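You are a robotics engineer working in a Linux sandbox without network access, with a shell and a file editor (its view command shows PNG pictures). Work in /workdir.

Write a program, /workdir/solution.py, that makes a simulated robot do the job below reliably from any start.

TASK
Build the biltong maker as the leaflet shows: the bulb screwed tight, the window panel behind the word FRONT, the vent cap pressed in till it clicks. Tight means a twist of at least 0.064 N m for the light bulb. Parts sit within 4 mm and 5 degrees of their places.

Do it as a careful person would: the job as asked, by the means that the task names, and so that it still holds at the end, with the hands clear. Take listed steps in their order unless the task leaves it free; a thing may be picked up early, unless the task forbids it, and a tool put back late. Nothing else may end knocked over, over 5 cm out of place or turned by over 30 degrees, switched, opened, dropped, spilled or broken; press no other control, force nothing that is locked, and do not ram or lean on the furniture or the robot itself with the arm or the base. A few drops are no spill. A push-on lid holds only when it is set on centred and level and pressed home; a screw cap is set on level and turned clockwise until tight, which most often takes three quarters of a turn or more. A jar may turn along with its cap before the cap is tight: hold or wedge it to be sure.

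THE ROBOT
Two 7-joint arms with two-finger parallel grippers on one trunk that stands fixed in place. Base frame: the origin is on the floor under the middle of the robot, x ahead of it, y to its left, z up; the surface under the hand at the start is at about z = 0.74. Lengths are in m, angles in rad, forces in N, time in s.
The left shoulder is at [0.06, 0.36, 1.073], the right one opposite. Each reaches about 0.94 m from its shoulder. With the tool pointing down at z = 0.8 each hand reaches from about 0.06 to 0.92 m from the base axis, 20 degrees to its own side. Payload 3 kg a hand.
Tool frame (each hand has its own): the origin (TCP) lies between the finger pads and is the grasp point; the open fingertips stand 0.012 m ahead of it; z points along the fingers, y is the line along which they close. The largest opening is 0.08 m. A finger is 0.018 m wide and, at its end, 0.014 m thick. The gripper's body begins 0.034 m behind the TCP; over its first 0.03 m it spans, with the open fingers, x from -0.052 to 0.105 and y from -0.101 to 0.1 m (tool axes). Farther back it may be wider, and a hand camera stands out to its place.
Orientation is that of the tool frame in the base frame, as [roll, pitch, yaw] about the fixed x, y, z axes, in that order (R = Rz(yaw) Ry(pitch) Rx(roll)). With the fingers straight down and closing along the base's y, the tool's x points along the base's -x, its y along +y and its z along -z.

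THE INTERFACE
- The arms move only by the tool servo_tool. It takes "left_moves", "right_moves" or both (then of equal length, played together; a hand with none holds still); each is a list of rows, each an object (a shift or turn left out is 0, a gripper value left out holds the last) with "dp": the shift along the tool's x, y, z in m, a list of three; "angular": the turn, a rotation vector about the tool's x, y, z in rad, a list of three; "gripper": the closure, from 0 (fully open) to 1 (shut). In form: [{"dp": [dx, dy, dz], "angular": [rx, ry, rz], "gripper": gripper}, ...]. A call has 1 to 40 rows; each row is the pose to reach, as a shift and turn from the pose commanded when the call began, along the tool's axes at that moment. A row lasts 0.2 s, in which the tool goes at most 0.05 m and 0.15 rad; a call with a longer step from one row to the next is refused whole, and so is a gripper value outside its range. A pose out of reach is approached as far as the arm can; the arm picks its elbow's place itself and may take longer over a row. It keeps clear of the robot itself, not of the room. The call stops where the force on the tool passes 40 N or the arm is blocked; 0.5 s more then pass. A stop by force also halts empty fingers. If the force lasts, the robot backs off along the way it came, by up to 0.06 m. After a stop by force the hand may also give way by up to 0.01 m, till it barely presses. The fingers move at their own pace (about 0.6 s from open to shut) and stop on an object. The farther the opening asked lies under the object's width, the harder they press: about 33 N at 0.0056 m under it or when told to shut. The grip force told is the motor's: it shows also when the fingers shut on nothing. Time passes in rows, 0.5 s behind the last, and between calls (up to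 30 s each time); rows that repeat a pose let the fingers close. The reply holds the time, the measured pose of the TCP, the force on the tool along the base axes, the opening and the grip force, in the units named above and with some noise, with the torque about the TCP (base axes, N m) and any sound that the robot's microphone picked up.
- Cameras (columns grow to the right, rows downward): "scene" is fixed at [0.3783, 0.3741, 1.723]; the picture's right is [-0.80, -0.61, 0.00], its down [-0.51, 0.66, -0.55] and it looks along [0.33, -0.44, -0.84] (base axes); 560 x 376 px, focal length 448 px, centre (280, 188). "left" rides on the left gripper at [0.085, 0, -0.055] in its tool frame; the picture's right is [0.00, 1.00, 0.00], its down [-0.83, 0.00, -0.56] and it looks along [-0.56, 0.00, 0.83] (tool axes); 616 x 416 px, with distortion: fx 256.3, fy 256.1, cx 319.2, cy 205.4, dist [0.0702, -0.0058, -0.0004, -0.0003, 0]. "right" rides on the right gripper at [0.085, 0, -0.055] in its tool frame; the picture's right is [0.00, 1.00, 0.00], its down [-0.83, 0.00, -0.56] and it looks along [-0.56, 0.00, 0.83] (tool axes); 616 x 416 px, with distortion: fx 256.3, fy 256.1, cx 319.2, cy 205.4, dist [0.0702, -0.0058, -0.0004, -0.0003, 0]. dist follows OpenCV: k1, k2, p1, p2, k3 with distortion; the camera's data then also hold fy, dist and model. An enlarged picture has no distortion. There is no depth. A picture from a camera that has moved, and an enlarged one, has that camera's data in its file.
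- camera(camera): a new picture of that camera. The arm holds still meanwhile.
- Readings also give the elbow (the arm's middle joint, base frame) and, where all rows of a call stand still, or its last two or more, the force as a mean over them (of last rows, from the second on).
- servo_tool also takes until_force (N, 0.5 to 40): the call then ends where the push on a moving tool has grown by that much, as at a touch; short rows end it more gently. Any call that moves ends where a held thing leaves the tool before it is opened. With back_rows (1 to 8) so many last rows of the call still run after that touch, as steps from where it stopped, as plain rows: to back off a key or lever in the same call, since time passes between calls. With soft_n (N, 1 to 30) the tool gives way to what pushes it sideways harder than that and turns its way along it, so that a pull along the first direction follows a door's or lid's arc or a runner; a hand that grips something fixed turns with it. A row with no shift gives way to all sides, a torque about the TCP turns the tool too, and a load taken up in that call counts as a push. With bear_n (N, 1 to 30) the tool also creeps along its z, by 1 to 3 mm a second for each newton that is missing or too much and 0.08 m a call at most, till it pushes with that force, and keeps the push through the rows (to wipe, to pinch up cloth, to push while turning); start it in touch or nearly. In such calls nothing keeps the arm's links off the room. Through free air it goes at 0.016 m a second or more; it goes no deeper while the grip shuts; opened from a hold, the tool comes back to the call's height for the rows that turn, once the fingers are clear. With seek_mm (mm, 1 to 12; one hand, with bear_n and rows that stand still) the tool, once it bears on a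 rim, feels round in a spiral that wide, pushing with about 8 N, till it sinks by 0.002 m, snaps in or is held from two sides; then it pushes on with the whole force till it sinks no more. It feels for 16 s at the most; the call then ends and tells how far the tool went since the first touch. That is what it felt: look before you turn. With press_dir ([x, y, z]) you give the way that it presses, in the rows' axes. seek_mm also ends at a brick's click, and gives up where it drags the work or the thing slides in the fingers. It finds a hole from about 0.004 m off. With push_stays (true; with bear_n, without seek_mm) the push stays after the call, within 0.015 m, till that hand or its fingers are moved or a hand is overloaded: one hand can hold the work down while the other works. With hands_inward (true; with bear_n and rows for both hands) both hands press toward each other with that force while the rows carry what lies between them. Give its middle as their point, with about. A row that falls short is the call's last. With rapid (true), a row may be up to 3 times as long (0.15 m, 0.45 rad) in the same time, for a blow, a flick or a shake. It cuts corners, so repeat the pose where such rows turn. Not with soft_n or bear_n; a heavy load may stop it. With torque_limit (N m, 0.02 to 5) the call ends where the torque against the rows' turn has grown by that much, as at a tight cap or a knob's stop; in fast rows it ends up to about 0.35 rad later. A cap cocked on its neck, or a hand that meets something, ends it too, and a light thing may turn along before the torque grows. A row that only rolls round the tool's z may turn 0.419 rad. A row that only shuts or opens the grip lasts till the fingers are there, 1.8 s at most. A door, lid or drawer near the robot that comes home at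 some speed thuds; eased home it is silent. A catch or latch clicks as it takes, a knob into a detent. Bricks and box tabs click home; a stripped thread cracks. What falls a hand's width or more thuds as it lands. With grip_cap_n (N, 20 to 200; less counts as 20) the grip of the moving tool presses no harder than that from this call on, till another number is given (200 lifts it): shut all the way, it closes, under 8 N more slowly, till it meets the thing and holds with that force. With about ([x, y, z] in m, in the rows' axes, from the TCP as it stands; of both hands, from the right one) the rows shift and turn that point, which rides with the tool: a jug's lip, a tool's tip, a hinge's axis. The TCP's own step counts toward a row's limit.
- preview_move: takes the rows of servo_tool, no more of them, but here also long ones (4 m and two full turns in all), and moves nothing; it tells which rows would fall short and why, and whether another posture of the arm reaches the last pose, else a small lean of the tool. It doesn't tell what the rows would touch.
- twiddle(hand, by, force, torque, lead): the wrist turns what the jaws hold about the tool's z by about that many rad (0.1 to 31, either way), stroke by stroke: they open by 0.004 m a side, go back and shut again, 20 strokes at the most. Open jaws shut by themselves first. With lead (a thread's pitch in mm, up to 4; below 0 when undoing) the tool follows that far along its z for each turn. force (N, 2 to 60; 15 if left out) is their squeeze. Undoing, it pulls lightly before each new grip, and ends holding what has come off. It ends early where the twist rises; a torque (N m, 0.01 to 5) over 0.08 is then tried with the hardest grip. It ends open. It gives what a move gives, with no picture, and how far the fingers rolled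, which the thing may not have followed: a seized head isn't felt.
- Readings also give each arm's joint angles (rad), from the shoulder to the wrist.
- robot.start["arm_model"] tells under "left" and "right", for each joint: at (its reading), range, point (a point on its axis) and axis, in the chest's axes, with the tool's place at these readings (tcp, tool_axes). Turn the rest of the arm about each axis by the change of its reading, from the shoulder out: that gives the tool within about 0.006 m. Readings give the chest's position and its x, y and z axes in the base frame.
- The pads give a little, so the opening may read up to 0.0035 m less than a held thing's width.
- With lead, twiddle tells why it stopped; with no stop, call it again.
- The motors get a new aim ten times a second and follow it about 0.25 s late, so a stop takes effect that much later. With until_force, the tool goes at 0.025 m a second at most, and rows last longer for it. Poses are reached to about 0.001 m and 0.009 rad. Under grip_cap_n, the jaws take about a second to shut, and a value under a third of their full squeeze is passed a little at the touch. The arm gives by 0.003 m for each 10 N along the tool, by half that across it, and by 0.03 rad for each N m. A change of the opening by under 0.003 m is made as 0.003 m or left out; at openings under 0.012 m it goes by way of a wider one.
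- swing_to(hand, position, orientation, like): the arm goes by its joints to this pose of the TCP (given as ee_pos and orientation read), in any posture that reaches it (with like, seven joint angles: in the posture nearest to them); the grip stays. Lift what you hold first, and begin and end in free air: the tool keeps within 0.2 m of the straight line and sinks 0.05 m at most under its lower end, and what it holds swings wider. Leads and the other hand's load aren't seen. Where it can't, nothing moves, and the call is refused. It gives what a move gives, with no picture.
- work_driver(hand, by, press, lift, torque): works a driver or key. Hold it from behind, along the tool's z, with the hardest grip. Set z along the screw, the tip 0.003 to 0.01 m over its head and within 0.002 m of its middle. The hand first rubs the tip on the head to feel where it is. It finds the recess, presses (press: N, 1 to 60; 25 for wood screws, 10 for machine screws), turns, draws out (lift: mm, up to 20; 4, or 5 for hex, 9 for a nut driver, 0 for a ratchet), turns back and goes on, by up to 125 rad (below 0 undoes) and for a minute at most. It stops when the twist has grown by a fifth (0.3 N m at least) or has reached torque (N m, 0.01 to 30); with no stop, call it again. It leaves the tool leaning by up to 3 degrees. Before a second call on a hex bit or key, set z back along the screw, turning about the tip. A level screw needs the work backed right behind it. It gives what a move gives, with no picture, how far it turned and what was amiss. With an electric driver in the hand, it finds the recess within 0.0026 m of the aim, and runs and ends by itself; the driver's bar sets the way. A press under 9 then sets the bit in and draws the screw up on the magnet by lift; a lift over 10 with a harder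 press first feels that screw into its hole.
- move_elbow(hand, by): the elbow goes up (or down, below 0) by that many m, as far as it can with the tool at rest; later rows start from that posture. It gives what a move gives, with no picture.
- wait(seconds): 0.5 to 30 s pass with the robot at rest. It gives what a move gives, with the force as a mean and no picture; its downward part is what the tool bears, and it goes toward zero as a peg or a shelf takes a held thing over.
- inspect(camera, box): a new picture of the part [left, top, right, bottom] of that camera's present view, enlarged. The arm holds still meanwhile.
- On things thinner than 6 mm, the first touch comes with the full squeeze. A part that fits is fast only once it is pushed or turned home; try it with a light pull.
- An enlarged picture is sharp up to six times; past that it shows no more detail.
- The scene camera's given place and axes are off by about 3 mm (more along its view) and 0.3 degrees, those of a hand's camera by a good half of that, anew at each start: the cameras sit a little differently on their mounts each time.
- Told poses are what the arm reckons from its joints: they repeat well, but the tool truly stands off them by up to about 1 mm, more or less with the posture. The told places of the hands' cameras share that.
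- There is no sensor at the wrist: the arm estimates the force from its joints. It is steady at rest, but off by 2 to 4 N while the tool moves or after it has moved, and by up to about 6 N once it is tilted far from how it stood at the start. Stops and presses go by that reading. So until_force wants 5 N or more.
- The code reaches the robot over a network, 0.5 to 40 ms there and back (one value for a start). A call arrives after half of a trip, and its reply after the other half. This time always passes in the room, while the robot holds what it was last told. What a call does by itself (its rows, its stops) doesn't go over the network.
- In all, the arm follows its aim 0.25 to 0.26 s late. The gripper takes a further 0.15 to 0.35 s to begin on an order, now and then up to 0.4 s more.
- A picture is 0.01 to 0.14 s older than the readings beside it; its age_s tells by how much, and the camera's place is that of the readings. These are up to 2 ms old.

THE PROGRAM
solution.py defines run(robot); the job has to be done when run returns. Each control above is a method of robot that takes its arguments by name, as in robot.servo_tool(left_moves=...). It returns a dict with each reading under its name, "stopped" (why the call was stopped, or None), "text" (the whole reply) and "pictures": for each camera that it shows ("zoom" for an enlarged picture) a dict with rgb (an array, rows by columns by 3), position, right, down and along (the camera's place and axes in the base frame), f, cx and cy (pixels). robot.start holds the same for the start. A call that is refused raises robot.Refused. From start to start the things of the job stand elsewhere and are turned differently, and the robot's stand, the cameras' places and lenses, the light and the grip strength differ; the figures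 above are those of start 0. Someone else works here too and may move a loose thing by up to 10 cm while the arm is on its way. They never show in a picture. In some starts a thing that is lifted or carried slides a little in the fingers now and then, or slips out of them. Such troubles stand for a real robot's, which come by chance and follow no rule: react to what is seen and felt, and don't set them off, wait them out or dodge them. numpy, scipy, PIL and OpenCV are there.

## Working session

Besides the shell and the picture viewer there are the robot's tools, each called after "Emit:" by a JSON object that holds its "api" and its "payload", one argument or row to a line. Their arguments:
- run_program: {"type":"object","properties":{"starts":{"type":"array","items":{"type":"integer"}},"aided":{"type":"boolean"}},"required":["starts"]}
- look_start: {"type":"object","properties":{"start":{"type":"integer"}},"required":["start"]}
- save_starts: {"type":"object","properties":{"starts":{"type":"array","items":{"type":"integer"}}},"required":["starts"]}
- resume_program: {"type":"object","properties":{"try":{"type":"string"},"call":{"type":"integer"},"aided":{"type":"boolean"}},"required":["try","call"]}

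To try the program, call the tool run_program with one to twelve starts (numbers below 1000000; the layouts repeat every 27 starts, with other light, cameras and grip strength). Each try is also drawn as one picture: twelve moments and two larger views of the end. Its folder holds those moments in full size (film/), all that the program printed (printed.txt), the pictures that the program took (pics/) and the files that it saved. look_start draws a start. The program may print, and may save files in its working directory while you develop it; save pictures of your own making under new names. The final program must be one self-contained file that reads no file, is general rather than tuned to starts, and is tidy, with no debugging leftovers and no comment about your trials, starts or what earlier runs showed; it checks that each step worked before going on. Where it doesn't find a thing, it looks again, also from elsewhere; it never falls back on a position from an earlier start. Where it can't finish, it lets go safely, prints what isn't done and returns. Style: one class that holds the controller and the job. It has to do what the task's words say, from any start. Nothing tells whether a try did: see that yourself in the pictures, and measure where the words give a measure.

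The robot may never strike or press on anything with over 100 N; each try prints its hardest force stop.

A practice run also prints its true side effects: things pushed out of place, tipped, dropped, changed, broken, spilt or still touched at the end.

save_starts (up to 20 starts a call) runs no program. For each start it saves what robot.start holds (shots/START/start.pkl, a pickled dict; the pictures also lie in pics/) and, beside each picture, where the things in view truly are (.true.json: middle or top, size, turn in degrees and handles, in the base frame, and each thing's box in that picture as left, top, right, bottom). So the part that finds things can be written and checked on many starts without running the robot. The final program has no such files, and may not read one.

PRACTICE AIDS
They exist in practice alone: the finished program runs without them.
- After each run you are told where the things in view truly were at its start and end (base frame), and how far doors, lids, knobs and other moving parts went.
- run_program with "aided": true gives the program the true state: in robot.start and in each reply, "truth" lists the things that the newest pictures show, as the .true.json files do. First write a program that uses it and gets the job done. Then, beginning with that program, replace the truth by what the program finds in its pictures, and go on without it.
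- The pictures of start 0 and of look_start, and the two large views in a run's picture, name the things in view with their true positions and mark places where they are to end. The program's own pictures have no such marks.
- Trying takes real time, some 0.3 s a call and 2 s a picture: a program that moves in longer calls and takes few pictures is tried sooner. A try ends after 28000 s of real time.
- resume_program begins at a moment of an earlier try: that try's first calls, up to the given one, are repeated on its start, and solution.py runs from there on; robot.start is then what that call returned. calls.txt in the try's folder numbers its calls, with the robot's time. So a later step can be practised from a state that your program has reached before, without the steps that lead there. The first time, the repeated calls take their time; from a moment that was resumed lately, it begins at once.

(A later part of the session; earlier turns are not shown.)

```bash
cd /workdir && cp w/all.txt w/all_043.txt && (nohup w/all.sh > w/all_out.txt 2>&1 &) ; cat src/00_head.py src/10_shapes.py
```

```text
"""Builds the biltong maker: bulb, drip pan, four panels, three rods, lid and vent cap.

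Parts are found by matching their shapes to pictures from the hand cameras. While one hand
holds a part over its place, the other looks at both, and the offset seen is taken out.
Lengths are in metres and angles in degrees unless a name says otherwise.
"""
from functools import partial
from itertools import groupby, product
from types import SimpleNamespace

import cv2
import numpy as np
from scipy.spatial.transform import Rotation

HANDS = ("left", "right")
OTHER = {"left": "right", "right": "left"}
SIDE = {"left": 1, "right": -1}

# The robot.
UPPER_ARM, FOREARM, WRIST_OFFSET, WRIST_TO_TCP = 0.3266, 0.3928, 0.088, 0.207
FOREARM_BEND = np.arctan2(0.0825, 0.384)
ROLL_INWARD, ROLL_OUTWARD = 209.0, 119.0
OPEN, FINGERTIP = 0.08, 0.012
DOWN = np.diag([-1.0, 1.0, -1.0, 1.0])
CAMERA = np.array([[0, -0.8285, -0.56, 0.085], [1, 0, 0, 0], [0, -0.56, 0.8285, -0.055], [0, 0, 0, 1]])
MOUNT_ERROR = np.r_[0.0013, 0.0013, 0.0025, np.radians([0.15, 0.15, 0.15])]
VIEW_ERROR = np.r_[0.0006, 0.0006, 0.0006, np.radians([0.05, 0.05, 0.05])]
PARK = {"left": (0.52, 0.33, 1.22), "right": (0.52, -0.45, 1.2)}
STATIONS = ({"left": (0.6, 0.27), "right": (0.6, -0.4)}, {"right": (0.62, -0.1)})
MORE_STATIONS = ({"right": (0.52, -0.3), "left": (0.55, 0.08)},)
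NEAREST = 0.45
WORKSPACE = ((0.42, 1.0), (-0.7, 0.5))
EASY_REACH = 0.765
BASE_PLAY = 0.041
STANDOFF, RETREAT = 0.07, 0.06
GRAZE = 0.0015
LEAST_DEPTH = 0.01
HANDOVER, AWKWARD, FORBIDDEN = 0.6, 1.2, 100.0

# How far a pose may be off, as a shift and a turn, and the least quality of a fit that counts.
ROUGHLY = (0.005, 0.005, 0.0002, 0.02, 0.02, 2.0)
NEARLY = (0.0015, 0.0015, 0, 0, 0, 0.5)
STANDING = (0.003, 0.001, 0.0007, 1.5, 0.1, 0.2)
LEANING = (0.001, 0.0004, 0.0003, 1.2, 0.05, 0.2)
HELD = (0.0013, 0.001, 0.0013, 0.6, 0.8, 0.6)
ROLLED = (0.002, 0.001, 0.002, 7.0, 7.0, 0.5)
SLID = (0.006, 0.0015, 0.006, 1.5, 4.0, 1.5)
SET_DOWN = (0.002, 0.002, 0.003, 2.0, 2.0, 0.7)
DROPPED = (0.005, 0.005, 0.004, 3.0, 3.0, 2.5)
TOPPLED = (0.005, 0.005, 0.001, 1.0, 1.0, 12.0)
FOUND, LIKELY, ALIKE = 0.25, 0.7, 0.55
SEATED_ASIDE, SEATED_ABOVE, SEATED_BELOW = 0.008, 0.0045, 0.007
MOST_SKEW = 7.0
ATTEMPTS = 5

# The kit.
PANELS = ("back", "window", "gauze")
TABLE = 0.74
BASE_TOP, GROOVE_FLOOR, UPRIGHT_TOP, PEG_TOP, SOCKET_TOP = 0.036, 0.012, 0.118, 0.128, 0.058
GROOVE_X, GROOVE_Y = 0.06775, 0.10775
PANEL_HEIGHT, PANEL_HALF, WIDE_HALF, GAUZE_HALF = 0.235, 0.0045, 0.1115, 0.062
LEDGE_OUT, NOTCH_FLOOR, TOOTH_TOP, NOTCH_PITCH = 0.0155, 0.213, 0.223, 0.035
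SLOT_PITCH, SLOT_FLOOR = 0.052, 0.008
ROD_RADIUS, ROD_HALF, ROD_ON_REST = 0.006, 0.1015, 0.02
LID_RIM, LID_TOP, COLLAR_TOP, COLLAR_RADIUS = 0.009, 0.018, 0.036, 0.027
LID_INNER = np.array([0.073, 0.113])
CAP_SPIGOT, CAP_TOP, CAP_RADIUS = 0.010, 0.024, 0.026
BULB_CENTRE, BULB_RADIUS, BULB_GRIP = 0.0495, 0.0225, 0.0575
PAN_TOP = 0.018
BOX_TOP = GROOVE_FLOOR + PANEL_HEIGHT


def shift(x=0.0, y=0.0, z=0.0):
    pose = np.eye(4)
    pose[:3, 3] = x, y, z
    return pose


def turn(axis, degrees):
    pose = np.eye(4)
    pose[:3, :3] = Rotation.from_euler(axis, degrees, degrees=True).as_matrix()
    return pose


def about(point, motion):
    """The motion, made about the given point instead of the origin."""
    return shift(*point) @ motion @ shift(*-np.asarray(point))


def twist(vector):
    """The pose of six numbers: a shift and a rotation vector in radians."""
    pose = shift(*vector[:3])
    pose[:3, :3] = Rotation.from_rotvec(vector[3:]).as_matrix()
    return pose


def untwist(pose):
    return np.r_[pose[:3, 3], Rotation.from_matrix(pose[:3, :3]).as_rotvec()]


def inverse(pose):
    return np.linalg.inv(pose)


def apply(pose, points):
    return np.asarray(points, float) @ pose[:3, :3].T + pose[:3, 3]


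def unit(vectors):
    return vectors / np.maximum(np.linalg.norm(vectors, axis=-1, keepdims=True), 1e-12)


def dot(a, b):
    return np.sum(a * b, axis=-1)


def wrap(degrees, period=360.0):
    return (degrees + period / 2) % period - period / 2


def distance(pose, other):
    """How far two poses are apart, in millimetres and degrees together."""
    step = untwist(inverse(pose) @ other)
    return np.linalg.norm(np.r_[1000 * step[:3], np.degrees(step[3:])])


def shortfall(value, enough):
    """A cost that is nothing at enough, one at zero and forbidding below zero."""
    return np.clip(1 - value / enough, 0, None) ** 2 + FORBIDDEN * (value < 0)


def heading(pose):
    return np.degrees(np.arctan2(pose[1, 0], pose[0, 0]))


def tool(position, yaw=0.0, tilt=0.0, roll=0.0):
    """A tool pose: fingers down, then tilted toward the heading yaw, the camera trailing."""
    return shift(*position) @ turn("z", yaw) @ turn("x", roll) @ turn("y", -tilt) @ DOWN


def sight_line(azimuth, elevation):
    """The direction in which one looks down at something from this elevation."""
    yaw, dip = np.radians(azimuth), np.radians(elevation)
    return np.stack([np.cos(yaw) * np.cos(dip), np.sin(yaw) * np.cos(dip), -np.sin(dip)], -1)


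def box(x, y, z):
    """A box as its lowest and highest corner; a single number stands for a range about zero."""
    return np.array([(-a, a) if np.isscalar(a) else sorted(a) for a in (x, y, z)], float).T


def box_edges(corners):
    low, high = corners
    edges = []
    for axis in range(3):
        for pick in product((low, high), repeat=2):
            ends = np.array([low, high])
            for other, corner in zip(((axis + 1) % 3, (axis + 2) % 3), pick):
                ends[:, other] = corner[other]
            if high[axis] > low[axis] and not any(np.array_equal(ends, e) for e in edges):
                edges.append(ends)
    return edges


def box_skin(corners, step):
    """Points on the surface of a box, about step apart."""
    axes = [np.linspace(a, b, int(np.ceil((b - a) / step)) + 1) for a, b in corners.T]
    grid = np.stack(np.meshgrid(*axes), -1).reshape(-1, 3)
    return grid[((grid == corners[0]) | (grid == corners[1])).any(1)]


def disc_boxes(radius, z):
    """Boxes that fill most of an upright cylinder."""
    return [box(radius * np.cos(a), radius * np.sin(a), z) for a in np.radians([20, 45, 70])]


def inset(corners, depth):
    """A box made smaller, as rounded edges make it look."""
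    return corners + np.array([[1], [-1]]) * depth


def outline(x, y, z):
    return box_edges(box(x, y, (z, z)))


def circle(radius, z, count=24):
    angles = np.linspace(0, 2 * np.pi, count, endpoint=False)
    return np.c_[radius * np.cos(angles), radius * np.sin(angles), np.full(count, z)]


def ring(radius, z, count=24):
    """A circle as tangents, each touching it in its middle."""
    corners = circle(radius / np.cos(np.pi / count), z, count)
    return list(np.stack([corners, np.roll(corners, 1, 0)], 1))


def dots(x, y, z, step=0.025):
    """Points that cover a level rectangle or line."""
    return box_skin(box(x, y, (z, z)), step)


def border(x, y, z, step=0.025):
    return np.unique(np.vstack([box_skin(edge, step) for edge in outline(x, y, z)]), axis=0)


def pieces(edges, longest=0.022):
    """The edges, cut into short pieces."""
    cut = []
    for start, end in edges:
        stops = np.linspace(start, end, int(np.ceil(np.linalg.norm(end - start) / longest)) + 1)
        cut += zip(stops[:-1], stops[1:])
    return np.array(cut).reshape(-1, 2, 3)


def shape(boxes, edges=(), marks=(), cones=(), balls=(), core=None, period=180):
    """What is known of a kind of thing, about the middle of its foot.

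    boxes fill it; edges, cones (two ends and their radii) and balls give the lines that a picture
    of it shows; marks are sets of points with the colour that they show from above, and core is
    one that shows its colour to all sides; period is the turn about the vertical after which it
    looks the same.
    """
    skin = np.vstack([box_skin(corners, 0.03) for corners in boxes])
    return SimpleNamespace(boxes=np.array(boxes), skin=skin, pieces=pieces(edges), marks=marks,
                           cones=cones, balls=balls, core=core, period=period)


def base_shape():
    gap = GROOVE_FLOOR, BASE_TOP
    boxes = [box(0.085, 0.125, (0, GROOVE_FLOOR)), box(0.0625, 0.1025, gap),
             *disc_boxes(0.016, (BASE_TOP, SOCKET_TOP))]
    edges = (box_edges(box(0.0848, 0.1248, (0.0008, BASE_TOP))) + ring(0.0157, SOCKET_TOP, 12)
             + outline(0.0726, 0.1127, BASE_TOP) + outline(0.0624, 0.1023, BASE_TOP))
    for side in (1, -1):
        across = (side * 0.0603, side * 0.0721)
        boxes += [box(0.059, across, (BASE_TOP, UPRIGHT_TOP)),
                  box((side * 0.073, side * 0.085), 0.125, gap),
                  box(0.073, (side * 0.113, side * 0.125), gap)]
        boxes += [box((end * 0.051, end * 0.059), across, (UPRIGHT_TOP, PEG_TOP))
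                  for end in (1, -1)]
        edges += box_edges(box(0.0588, (side * 0.0602, side * 0.0718), (0.0367, 0.117)))
    marks = [("wood", border(0.079, 0.119, BASE_TOP)), ("dark", border(GROOVE_X, GROOVE_Y, 0.034)),
             ("white", circle(0.012, SOCKET_TOP, 8)), ("wood", circle(0.035, BASE_TOP, 8)),
             ("table", border(0.1, 0.14, 0))]
    return shape(boxes, edges, marks)


def wide_shape():
    body = box(WIDE_HALF, PANEL_HALF, (0, PANEL_HEIGHT))
    return shape([body], box_edges(inset(body, 0.0002)))


def gauze_shape():
    body = box(GAUZE_HALF, PANEL_HALF, (0, PANEL_HEIGHT))
    ledge = box(0.052, (PANEL_HALF, LEDGE_OUT), (0.203, NOTCH_FLOOR))
    teeth = [box((side * near, side * far), (PANEL_HALF, LEDGE_OUT), (NOTCH_FLOOR, TOOTH_TOP))
             for side in (1, -1) for near, far in ((0.007, 0.028), (0.042, 0.052))]
    edges = box_edges(inset(body, (0.0002, 0.0002, 0.0006)))
    edges += [e for e in box_edges(ledge) if e[0, 2] < NOTCH_FLOOR]
    edges += [e for tooth in teeth for e in box_edges(tooth) if e[1, 2] > NOTCH_FLOOR]
    return shape([body, ledge, *teeth], edges, period=360)


def holder_shape():
    slots = SLOT_PITCH * (np.arange(4) - 1.5)
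    walls = np.r_[-0.1, np.c_[slots - 0.00525, slots + 0.00525].ravel(), 0.1].reshape(-1, 2)
    boxes = [box(0.113, wall, (0, BASE_TOP)) for wall in walls]
    boxes += [box((end * 0.113, end * 0.123), 0.1, (0, BASE_TOP)) for end in (1, -1)]
    edges = box_edges(box(0.123, 0.1, (0, BASE_TOP)))
    for slot in slots:
        edges += outline(0.113, (slot - 0.00525, slot + 0.00525), BASE_TOP)
    tops = np.vstack([dots(0.05, (slot, slot), SLOT_FLOOR + PANEL_HEIGHT) for slot in slots])
    marks = [("solid", border(0.113, 0.09, BASE_TOP)), ("solid", tops),
             ("table", border(0.138, 0.115, 0))]
    return shape(boxes, edges, marks)


def lid_shape():
    body = box(0.085, 0.125, (0, LID_TOP))
    edges = box_edges(inset(body, 0.0002)) + ring(0.0261, COLLAR_TOP, 16) + ring(0.0227, COLLAR_TOP, 16)
    marks = [("wood", border(0.075, 0.115, LID_TOP)), ("wood", border(0.045, 0.06, LID_TOP)),
             ("plain", circle(0.025, COLLAR_TOP, 12)), ("table", border(0.097, 0.137, 0))]
    return shape([body, *disc_boxes(COLLAR_RADIUS, (LID_TOP, COLLAR_TOP))], edges, marks)


def pan_shape():
    edges = [edge * np.where(edge[0] != edge[1], 0.88, 1)
             for edge in outline(0.0495, 0.0995, PAN_TOP) + outline(0.0493, 0.0993, 0.001)]
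    marks = [("plain", dots(0.03, 0.08, 0.01)), ("plain", border(0.043, 0.092, PAN_TOP)),
             ("table", border(0.06, 0.11, 0.01))]
    return shape([box(0.05, 0.1, (0, PAN_TOP))], edges, marks)


def bulb_shape():
    boxes = [*disc_boxes(0.016, (0.034, 0.065)), box(0.005, 0.005, (0, 0.034))]
    marks = [("white", circle(0.008, BULB_CENTRE, 4)), ("white", circle(0.017, BULB_CENTRE, 8)),
             ("tinted", circle(0.032, BULB_CENTRE, 12))]
    heights = 0.004, 0.009, 0.0135, 0.018, 0.022, 0.026, 0.03, 0.034, 0.038
    radii = 0.0068, 0.0068, 0.0068, 0.0075, 0.009, 0.0108, 0.0133, 0.0163, 0.0193
    cones = [((0, 0, heights[i]), (0, 0, heights[i + 1]), radii[i:i + 2]) for i in range(8)]
    return shape(boxes, marks=marks, cones=cones, balls=[((0, 0, BULB_CENTRE), BULB_RADIUS)], period=0)


def cap_shape():
    boxes = [*disc_boxes(CAP_RADIUS, (CAP_SPIGOT, CAP_TOP)), *disc_boxes(0.021, (0, CAP_SPIGOT))]
    edges = ring(CAP_RADIUS - 0.0005, CAP_TOP - 0.0005, 20) + ring(CAP_RADIUS, CAP_SPIGOT, 20)
    marks = [("grey", circle(0.01, CAP_TOP, 4)), ("grey", circle(0.021, CAP_TOP, 10)),
             ("tinted", circle(0.035, CAP_SPIGOT, 12))]
    return shape(boxes, edges, marks, period=0,
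                 cones=[((0, 0, CAP_SPIGOT), (0, 0, CAP_TOP - 0.002), (CAP_RADIUS,) * 2)])


def rod_shape():
    """Unlike the other shapes, a rod is given about its centre."""
    ends = [edge[:, [0, 2, 1]] for side in (1, -1) for edge in ring(0.0056, side * (ROD_HALF - 0.0004), 10)]
    beside = np.array(list(product((-0.014, 0.014), (-0.094, -0.086, 0.086, 0.094), [0])))
    tips = np.array([(0, y, 0) for y in (-0.096, -0.086, 0.086, 0.096)])
    marks = [("wood", dots((0, 0), 0.08, 0, 0.015)), ("wood", tips), ("table", beside),
             ("table", np.array([(0, 0.11, 0), (0, -0.11, 0)]))]
    return shape([box(0.0045, ROD_HALF, 0.0045)], ends, marks, core=marks[0],
                 cones=[((0, -ROD_HALF, 0), (0, ROD_HALF, 0), (ROD_RADIUS,) * 2)])


def rest_shape():
    boxes, edges = [box(0.04, 0.064, (0, 0.003))], []
    for side in (1, -1):
        across = (side * 0.064, side * 0.076)
        rail = box(0.048, across, (0, 0.014))
        teeth = [box((x - 0.0025, x + 0.0025), across, (0.014, 0.02))
                 for x in map(sum, product((-NOTCH_PITCH, 0, NOTCH_PITCH), (-0.0105, 0.0105)))]
        boxes += [rail, *teeth]
        edges += box_edges(rail) + [e for tooth in teeth for e in box_edges(tooth) if e[0, 2] > 0.019]
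    beside = np.array(list(product((-0.047, 0.047), np.linspace(-0.05, 0.05, 5), [0])))
    beyond = np.array(list(product((-0.0175, 0.0175), (-0.095, -0.085, 0.085, 0.095), [0])))
    tips = np.array(list(product((-0.045, 0.045), (-0.07, 0.07), [0.017])))
    marks = [("wood", dots(0.034, 0.068, 0.006, 0.017)), ("wood", tips), ("table", beside), ("table", beyond)]
    return shape(boxes, edges, marks)


def hand_boxes(width):
    """The hand in its tool frame, with the fingers this far apart: five boxes, then the fingers'."""
    boxes = [box(0.018, 0.102, (-0.105, -0.034)), box((-0.052, -0.03), 0.016, (-0.081, -0.045)),
             box((0.076, 0.108), 0.013, (-0.082, -0.05)), box((0.03, 0.076), 0.005, (-0.098, -0.068)),
             box(0.04, 0.04, (-0.2, -0.105))]
    for side in (1, -1):
        inner = side * width / 2
        boxes += [box(0.009, (inner, inner + side * 0.014), (-0.006, 0.012)),
                  box(0.009, (inner + side * 0.006, inner + side * 0.017), (-0.011, -0.006)),
                  box(0.0095, (inner + side * 0.01, inner + side * 0.02), (-0.016, -0.011)),
                  box(0.0105, (inner + side * 0.014, inner + side * 0.025), (-0.034, -0.016))]
    return np.array(boxes)


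SHAPES = {
    "base": base_shape(), "holder": holder_shape(), "lid": lid_shape(), "pan": pan_shape(),
    "bulb": bulb_shape(), "cap": cap_shape(), "rod": rod_shape(), "rest": rest_shape(),
    "back": wide_shape(), "window": wide_shape(), "gauze": gauze_shape(),
}

# How round parts topple: the height of their middle upright and toppled, and their turns about it.
FALLS = {"bulb": (BULB_CENTRE, BULB_RADIUS, [turn("yz", (70, yaw)) for yaw in range(0, 360, 30)]),
         "cap": (CAP_TOP / 2, CAP_TOP / 2, [turn("x", 180)])}


def skin_of(*items):
    return np.vstack([apply(item.pose, item.shape.skin) for item in items])


def thing(kind, pose):
    """A thing on the table.

    While it is held, pivot is the tool's pose in the thing's frame, grip is what that was planned to be,
    and home is where it was taken from. seats are the poses in the base's frame in which it may
    end, and seat is the one that it has once it is built in.
    """
    return SimpleNamespace(kind=kind, shape=SHAPES[kind], pose=pose, pivot=np.eye(4), quality=0.0,
                           grip=None, home=pose, seats=[], seat=None)
```

```bash
cd /workdir && cat src/15_arm.py src/17_grips.py
```

```text
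def tool_angles(hand, pose):
    """A tool pose as position, yaw, roll and tilt, the yaw wound as this hand's wrist allows."""
    yaw, roll, pitch = Rotation.from_matrix((pose @ DOWN)[:3, :3]).as_euler("ZXY", degrees=True)
    middle = -60 * SIDE[hand]
    return np.r_[pose[:3, 3], middle + wrap(yaw - middle), roll, -pitch]


def tool_poses(values):
    poses = np.tile(np.eye(4), (len(values), 1, 1))
    poses[:, :3, :3] = Rotation.from_euler("ZXY", values[:, 3:] * (1, 1, -1), degrees=True).as_matrix()
    poses[:, :3, 3] = values[:, :3]
    return poses @ DOWN


def leg_length(start, end):
    """The length of a leg between two sets of tool angles, a turn of 2 degrees counting as 1 cm."""
    return max(np.linalg.norm(end[:3] - start[:3]), np.abs(end[3:] - start[3:]).sum() / 200)


def path_through(stops, step, ease=False):
    """Tool poses along straight legs, a step apart at most; with ease, each leg starts and ends slowly."""
    values = []
    for start, end in zip(stops[:-1], stops[1:]):
        steps = leg_length(start, end) / step
        share = np.linspace(0, 1, int(np.ceil(steps)) + 1)[1:]
        if ease:
            speed = np.minimum(1, np.arange(1, np.ceil(steps) + 3) / 3)
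            speed = np.minimum(speed, speed[::-1])
            share = np.cumsum(speed) / speed.sum()
        values += list(start + share[:, None] * (end - start))
    return tool_poses(np.array(values or stops[-1:]))


def ways_between(start, end):
    """Plain ways between two sets of tool angles, over the top or round the front, shortest first."""
    ways = [[start, end]]
    for height, inward in product(np.arange(0.85, 1.33, 0.04), (1.2, 0.7, 0.62, 0.54, 0.47)):
        rise = [np.r_[stop[:2], max(stop[2], height), stop[3:]] for stop in (start, end)]
        near = [np.r_[min(stop[0], inward), stop[1:]] for stop in rise]
        ways += [[start, near[0], end], [start, near[1], end], [start, *near, end],
                 [start, rise[0], *near, rise[1], end],
                 [start, rise[0], np.r_[near[0][:3], end[3:]], rise[1], end],
                 [start, rise[0], np.r_[near[1][:3], start[3:]], rise[1], end]]
    distinct = {}
    for way in ways:
        way = [way[0], *(b for a, b in zip(way, way[1:]) if leg_length(a, b) > 1e-6)]
        distinct[np.round(way, 3).tobytes()] = way
    return sorted(distinct.values(), key=lambda way: sum(map(leg_length, way, way[1:])) + 0.04 * len(way))


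def bent(way, random):
    """A way whose stops have swerved a little; a way with few stops may get one more."""
    way = list(way)
    if len(way) < 3 or (len(way) < 5 and random.random() < 0.5):
        leg = random.integers(1, len(way))
        way.insert(leg, way[leg - 1] + random.random() * (way[leg] - way[leg - 1]))
    swerves = random.normal(size=(len(way) - 2, 6)) * (0.05, 0.07, 0.06, 20, 8, 10) * random.random()
    return [way[0], *(way[1:-1] + swerves), way[-1]]


def angle_between(a, b):
    return np.degrees(np.arccos(np.clip(dot(a, b), -1, 1)))


def frames(origins, x_axes, z_axes):
    poses = np.tile(np.eye(4), (len(origins), 1, 1))
    x_axes = unit(x_axes - dot(x_axes, z_axes)[:, None] * z_axes)
    poses[:, :3] = np.stack([x_axes, np.cross(z_axes, x_axes), z_axes, origins], -1)
    return poses


def arm_links(hand, shoulder, poses):
    """For each tool pose, with the elbow up: the arm's reach to spare, and where its links are.

    The room left in the wrist joints counts as reach too, at two millimetres a degree.
    """
    pointing = poses[:, :3, 2]
    knuckle = poses[:, :3, 3] - WRIST_TO_TCP * pointing
    wrist, forearm = knuckle, unit(knuckle - shoulder - (0, 0, UPPER_ARM))
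    for _ in range(4):
        outward = knuckle - wrist + FOREARM * forearm
        outward = unit(outward - dot(outward, pointing)[:, None] * pointing)
        wrist = knuckle - WRIST_OFFSET * outward
        span = np.linalg.norm(wrist - shoulder, axis=1)
        along = unit(wrist - shoulder)
        up = unit((0, 0, 1) - along[:, 2:] * along)
        lift = np.arccos(np.clip((UPPER_ARM ** 2 + span ** 2 - FOREARM ** 2) / (2 * UPPER_ARM * span), -1, 1))
        elbow = shoulder + UPPER_ARM * (np.cos(lift)[:, None] * along + np.sin(lift)[:, None] * up)
        slope = -FOREARM_BEND - np.arcsin(UPPER_ARM * np.sin(lift) / FOREARM)
        forearm = np.cos(slope)[:, None] * along + np.sin(slope)[:, None] * up
    bend = np.degrees(np.arctan2(dot(forearm, outward), dot(forearm, pointing)))
    swivel = angle_between(np.cross(outward, pointing), np.cross(up, along))
    roll = np.degrees(np.arctan2(dot(outward, poses[:, :3, 1]), -dot(outward, poses[:, :3, 0])))
    roll = wrap(roll * SIDE[hand] - (ROLL_INWARD - ROLL_OUTWARD) / 2)
    room = np.minimum.reduce([bend + 9, 170 - bend, 110 - swivel,
                              (ROLL_INWARD + ROLL_OUTWARD) / 2 - 8 - np.abs(roll)])
    spare = np.minimum.reduce([UPPER_ARM + FOREARM - span, span - 0.28, room / 500])
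    return spare, link_boxes(hand, elbow, wrist, knuckle, up, pointing)


def link_boxes(hand, elbow, wrist, knuckle, up, pointing):
    """The wrist and the forearm, each as its poses and its boxes; both bulge to the inner side."""
    bulge = np.array([-0.06, 0.125]) * SIDE[hand]
    wrist_boxes = [box((-0.1, 0.05), 0.06, (-0.085, 0.055)), box((-0.145, -0.035), bulge, 0.055)]
    arm_boxes = [box(0.06, bulge, (-FOREARM, 0)), box(0.06, 0.115, (-FOREARM - 0.06, 0.07 - FOREARM))]
    return [(frames(knuckle, knuckle - wrist, pointing), np.array(wrist_boxes)),
            (frames(wrist, up, unit(wrist - elbow)), np.array(arm_boxes))]


def linkage(model, angles):
    """At these joint angles: the tool's pose, a point on each joint's axis, and those axes."""
    pose, points, axes = model["chest"], [], []
    for point, axis, angle in zip(model["point"], model["axis"], angles - model["at"]):
        points.append(apply(pose, point))
        axes.append(pose[:3, :3] @ axis)
        pose = pose @ about(point, twist(np.r_[0, 0, 0, np.multiply(axis, angle)]))
    tip = shift(*model["tcp"])
    tip[:3, :3] = np.transpose(model["tool_axes"])
    return pose @ tip, np.array(points), np.array(axes)


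def swivel_of(model, angles):
    """By how many degrees the elbow's axis is off level."""
    return np.degrees(np.arcsin(linkage(model, angles)[2][3, 2]))


def joint_rates(pose, points, axes):
    return np.vstack([np.cross(axes, pose[:3, 3] - points).T, axes.T])


def joints_for(model, angles, goal):
    """The joint angles for a nearby tool pose: the arm turns its joints as little as may be."""
    for _ in range(8):
        pose, points, axes = linkage(model, angles)
        rates = joint_rates(pose, points, axes)
        miss = np.r_[goal[:3, 3] - pose[:3, 3], untwist(goal @ inverse(pose))[3:]]
        if np.abs(miss).max() < 0.001:
            break
        for _ in range(2):
            step = rates.T @ np.linalg.solve(rates @ rates.T + 1e-4 * np.eye(6), miss)
            allowed = np.clip(angles + step, *np.transpose(model["range"]))
            rates[:, allowed != angles + step] = 0
        angles = allowed
    return angles


def joints_round(model, angles, third):
    """Joint angles, a small step apart, that swing the elbow round till the third joint has this angle.

    The tool stays where it is. With that joint at zero, the elbow is on top.
    """
    goal, postures = linkage(model, angles)[0], [angles]
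    low, high = np.transpose(model["range"])
    way = np.sign(third - angles[2])
    while len(postures) < 80 and way * (third - angles[2]) > 0.02:
        idle = np.linalg.svd(joint_rates(*linkage(model, angles)))[2][-1]
        step = 0.05 * way * idle * np.sign(idle[2])
        if abs(idle[2]) < 0.1 or (np.where(step > 0, high - angles, angles - low) < 3 * np.abs(step)).any():
            break
        angles = joints_for(model, angles + step, goal)
        postures.append(angles)
    return postures


def joints_along(model, angles, poses):
    """The joint angles as the tool moves on from the first pose, and by how much it falls short."""
    postures, miss = [angles], 0
    for goal in poses[1:] @ inverse(poses[0]) @ linkage(model, angles)[0]:
        postures.append(joints_for(model, postures[-1], goal))
        error = untwist(inverse(goal) @ linkage(model, postures[-1])[0])
        miss = max(miss, np.linalg.norm(error * (1, 1, 1, 0.2, 0.2, 0.2)))
    return postures, miss


def links_at(hand, model, postures):
    places = []
    for angles in postures:
        pose, points, axes = linkage(model, angles)
        knuckle, up = apply(pose, (0, 0, -WRIST_TO_TCP)), np.cross(points[5] - points[3], axes[3])
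        places.append((points[3], points[5], knuckle, up, pose[:3, 2]))
    return link_boxes(hand, *np.swapaxes(places, 0, 1))


def separation(poses, boxes, item):
    """How far boxes, carried by each of the poses, keep from a thing; negative when they overlap."""
    relative = inverse(item.pose) @ poses
    own = relative[:, :3, :3].transpose(0, 2, 1)
    fixed = np.broadcast_to(np.eye(3), own.shape)
    crossed = np.cross(own[:, :, None], fixed[:, None]).reshape(-1, 9, 3)
    crossed[np.linalg.norm(crossed, axis=-1) < 1e-4] = (0, 0, 1)
    axes = np.concatenate([fixed, own, unit(crossed)], 1).transpose(0, 2, 1)
    turned = own @ axes
    theirs = item.shape.boxes
    apart = ((boxes.mean(1) @ turned + relative[:, None, :3, 3] @ axes)[:, :, None]
             - (theirs.mean(1) @ axes)[:, None])
    sizes = ((np.ptp(boxes, axis=1) @ np.abs(turned))[:, :, None]
             + (np.ptp(theirs, axis=1) @ np.abs(axes))[:, None]) / 2
    return (np.abs(apart) - sizes).max(-1).min((1, 2))


def clearance(poses, boxes, things):
    """How far boxes, carried by each of the poses, keep from all the things, up to 5 cm."""
    gaps = np.full(len(poses), 0.05)
    corners = boxes.reshape(-1, 3)
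    middles = poses[:, :3] @ np.r_[(corners.min(0) + corners.max(0)) / 2, 1]
    for item in things:
        local, theirs = apply(inverse(item.pose), middles), item.shape.boxes.reshape(-1, 3)
        away = np.linalg.norm(local - np.clip(local, theirs.min(0), theirs.max(0)), axis=1)
        near = np.flatnonzero(away < np.linalg.norm(np.ptp(corners, axis=0)) / 2 + gaps)
        for first in range(0, len(near), 300):
            some = near[first:first + 300]
            gaps[some] = np.minimum(gaps[some], separation(poses[some], boxes, item))
    return gaps


def obstacle(pose, *boxes):
    return SimpleNamespace(kind="obstacle", pose=pose, shape=SimpleNamespace(boxes=np.array(boxes)))


def handling(kind, grips, width, spins, force=100, play=0.012, bearing=(-0.006, 0.003), held=HELD,
             meetings=()):
    """How a kind of part is handled.

    grips are tool poses in the part's frame, each with a cost; the camera may be on either side.
    width is the part's width between the pads, and play how much wider the fingers open for it.
    spins are the motions after which the part fits its seat as before, and bearing is the range of
    heights over its seat in which it counts as down. held is how far it may be off in the fingers,
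    and meetings are the poses in which it can be passed from hand to hand.
    """
    poses = np.array([pose @ turn("z", side) for pose, _ in grips for side in (0, 180)])
    costs = np.array([cost + extra for _, cost in grips for extra in (0, 0.02)])
    costs += shortfall(clearance(poses, hand_boxes(OPEN)[:5], [thing(kind, np.eye(4))]), 0.008)
    return SimpleNamespace(grips=poses[costs < FORBIDDEN], costs=costs[costs < FORBIDDEN], width=width,
                           opening=width + play, spins=np.array(spins), force=force,
                           bearing=bearing, held=held, meetings=meetings)


def turns(axis, step):
    return [turn(axis, angle) for angle in range(0, 360, step)]


PANEL_MEETINGS = [shift(0.54, 0, 0.85) @ turn("z", yaw) for yaw in (-110, -70, 70, 110)]
CAP_MEETINGS = [shift(0.52, 0, 1.12) @ turn("zx", (15, roll)) for roll in (90, -90)]


def wide_handling(kind):
    """The farther from its middle a wide panel is held, the more it creeps round between the pads."""
    holds = [*product((0.001, 0.035, 0.05), (0.006, 0.011, 0.016, 0.02, 0.024), (0, 15, 30, 38, 45)),
             *product([0.068], (0.016, 0.024), (0, 30, 45))]
    grips = [(end @ tool((-offset, 0, PANEL_HEIGHT - depth), tilt=tilt),
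              80 * offset ** 2 + 1700 * (0.024 - depth) ** 2)
             for end, (offset, depth, tilt) in product(turns("z", 180), holds)]
    return handling(kind, grips, 2 * PANEL_HALF, turns("z", 180), meetings=PANEL_MEETINGS)


def gauze_handling():
    """A gauze panel is held over one of the teeth on its ledge."""
    middle = shift(y=(LEDGE_OUT - PANEL_HALF) / 2)
    grips = [(middle @ end @ tool((-offset, 0, height), tilt=tilt),
              4 * abs(offset) + 20 * (height - 0.214) + tilt / 500)
             for end, offset, height, tilt
             in product(turns("z", 180), (-0.0175, 0.0175, 0.045), (0.214, 0.219), (0, 8, 15, 30, 38, 45))]
    return handling("gauze", grips, LEDGE_OUT + PANEL_HALF, [np.eye(4)], meetings=PANEL_MEETINGS)


def round_grips(heights, tilts):
    """A round part is held at the first of the heights at which the fingers have room."""
    return [(tool((0, 0, height + tilt * 0.0001), yaw, tilt), tilt / 60 + 0.3 * rank)
            for (rank, height), yaw, tilt in product(enumerate(heights), range(0, 360, 30), tilts)]


def bulb_handling():
    """Slanting grips serve for a bulb that lies on its side."""
    slanting = [(pose, cost + 2) for pose, cost in round_grips([BULB_CENTRE], (25, 33, 40))]
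    grips = round_grips((BULB_CENTRE + 0.002, BULB_GRIP), [0]) + slanting
    return handling("bulb", grips, 2 * BULB_RADIUS, turns("z", 30), force=20,
                    bearing=(-0.0025, 0.003), held=ROLLED)


def cap_handling():
    """A cap that lies upside down is taken from its underside, and passed to the other hand."""
    flip = about((0, 0, CAP_TOP / 2), turn("x", 180))
    grips = round_grips((0.017, 0.023, 0.028), (0, 15, 30))
    grips += [(flip @ pose, cost) for pose, cost in round_grips([0.017], (0, 15))]
    return handling("cap", grips, 2 * CAP_RADIUS, turns("z", 30), play=0.014, meetings=CAP_MEETINGS)


def lid_handling():
    grips = round_grips([LID_TOP + 0.0135], (0, 12, 24))
    return handling("lid", grips, 2 * COLLAR_RADIUS, turns("z", 180), play=0.02)


def pan_handling():
    grips = [(side @ tool((-0.0495, along, PAN_TOP), yaw=90), 10 * abs(along))
             for side, along in product(turns("z", 180), (0, 0.03, -0.03))]
    return handling("pan", grips, 0.003, turns("z", 180), play=0.018)


def rod_handling():
    """A rod is round, so the hand may lean to either side of it, and differently in its seat."""
    holds = (0, 0), (0.03, 0), (0.06, 0), (0.09, 0), (0, 25), (0.09, 25)
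    grips = [(end @ turn("y", roll) @ tool((0, -offset, rise), 90, tilt),
              6 * offset + tilt / 100 + abs(roll) / 100 + 35 * (rise + 0.001))
             for end, roll, (offset, tilt), rise
             in product(turns("z", 180), (0, 10, -10, 25, -25), holds, (-0.001, 0.003, 0.0065))]
    spins = [turn("y", roll) @ end for roll in (0, 10, -10, 20, -20) for end in turns("z", 180)]
    return handling("rod", grips, 2 * ROD_RADIUS, spins, play=0.006, bearing=(-0.006, 0.007))


def base_handling():
    grips = [(tool((0, side * 0.0662, UPRIGHT_TOP - 0.012), tilt=tilt), tilt / 100)
             for side, tilt in product((1, -1), (0, 20))]
    return handling("base", grips, 0.012, [np.eye(4)])


HANDLING = {
    "bulb": bulb_handling(), "cap": cap_handling(), "lid": lid_handling(),
    "back": wide_handling("back"), "window": wide_handling("window"), "gauze": gauze_handling(),
    "pan": pan_handling(), "rod": rod_handling(), "base": base_handling(),
}


def slides(item):
    """Poses to which a held part may have slid between the pads."""
    motions = [np.eye(4), shift(0.01), shift(-0.01), shift(z=0.01)]
    motions += [turn("y", way * angle) for angle in (8, 16, 24, 32) for way in (1, -1)]
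    sunk = [shift(z=-depth) @ item.pose for depth in (0.018, 0.027)]
    return [*(item.pose @ item.pivot @ np.array(motions) @ inverse(item.pivot)), *sunk]


def edge_first(seat, edge, tilt, depth, back, snug):
    """The poses that take a part into a seat of this depth, leading with the given point.

    Tilted, and set back from the wall, the part dips that point into the seat. It then goes snug
    up to the wall, which leaves all the play to its other end, and is levelled.
    """
    toward, up = unit(np.multiply(edge, (1, 1, 0))), np.array([0, 0, 1])
    dipped = about(edge, twist(np.r_[0, 0, 0, np.radians(tilt) * np.cross(up, toward)]))
    stops = [(-back, depth + 0.004), (-back, depth - 0.005), (snug, depth - 0.005)]
    poses = [seat @ shift(*(along * toward + height * up)) for along, height in stops]
    return [*(pose @ dipped for pose in poses), poses[-1]]


def swaying(rim, across=0.0025, along=0.0):
    """Poses that sink slowly past the one at the rim of a seat, swaying so as to drop into it."""
    angles = np.radians(np.arange(12) * (120 if along else 180))
    heights = np.linspace(0.002, -0.0025, len(angles))
    return [shift(z=height) @ rim @ shift(along * np.sin(angle), across * np.cos(angle))
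            for angle, height in zip(angles, heights)]
```

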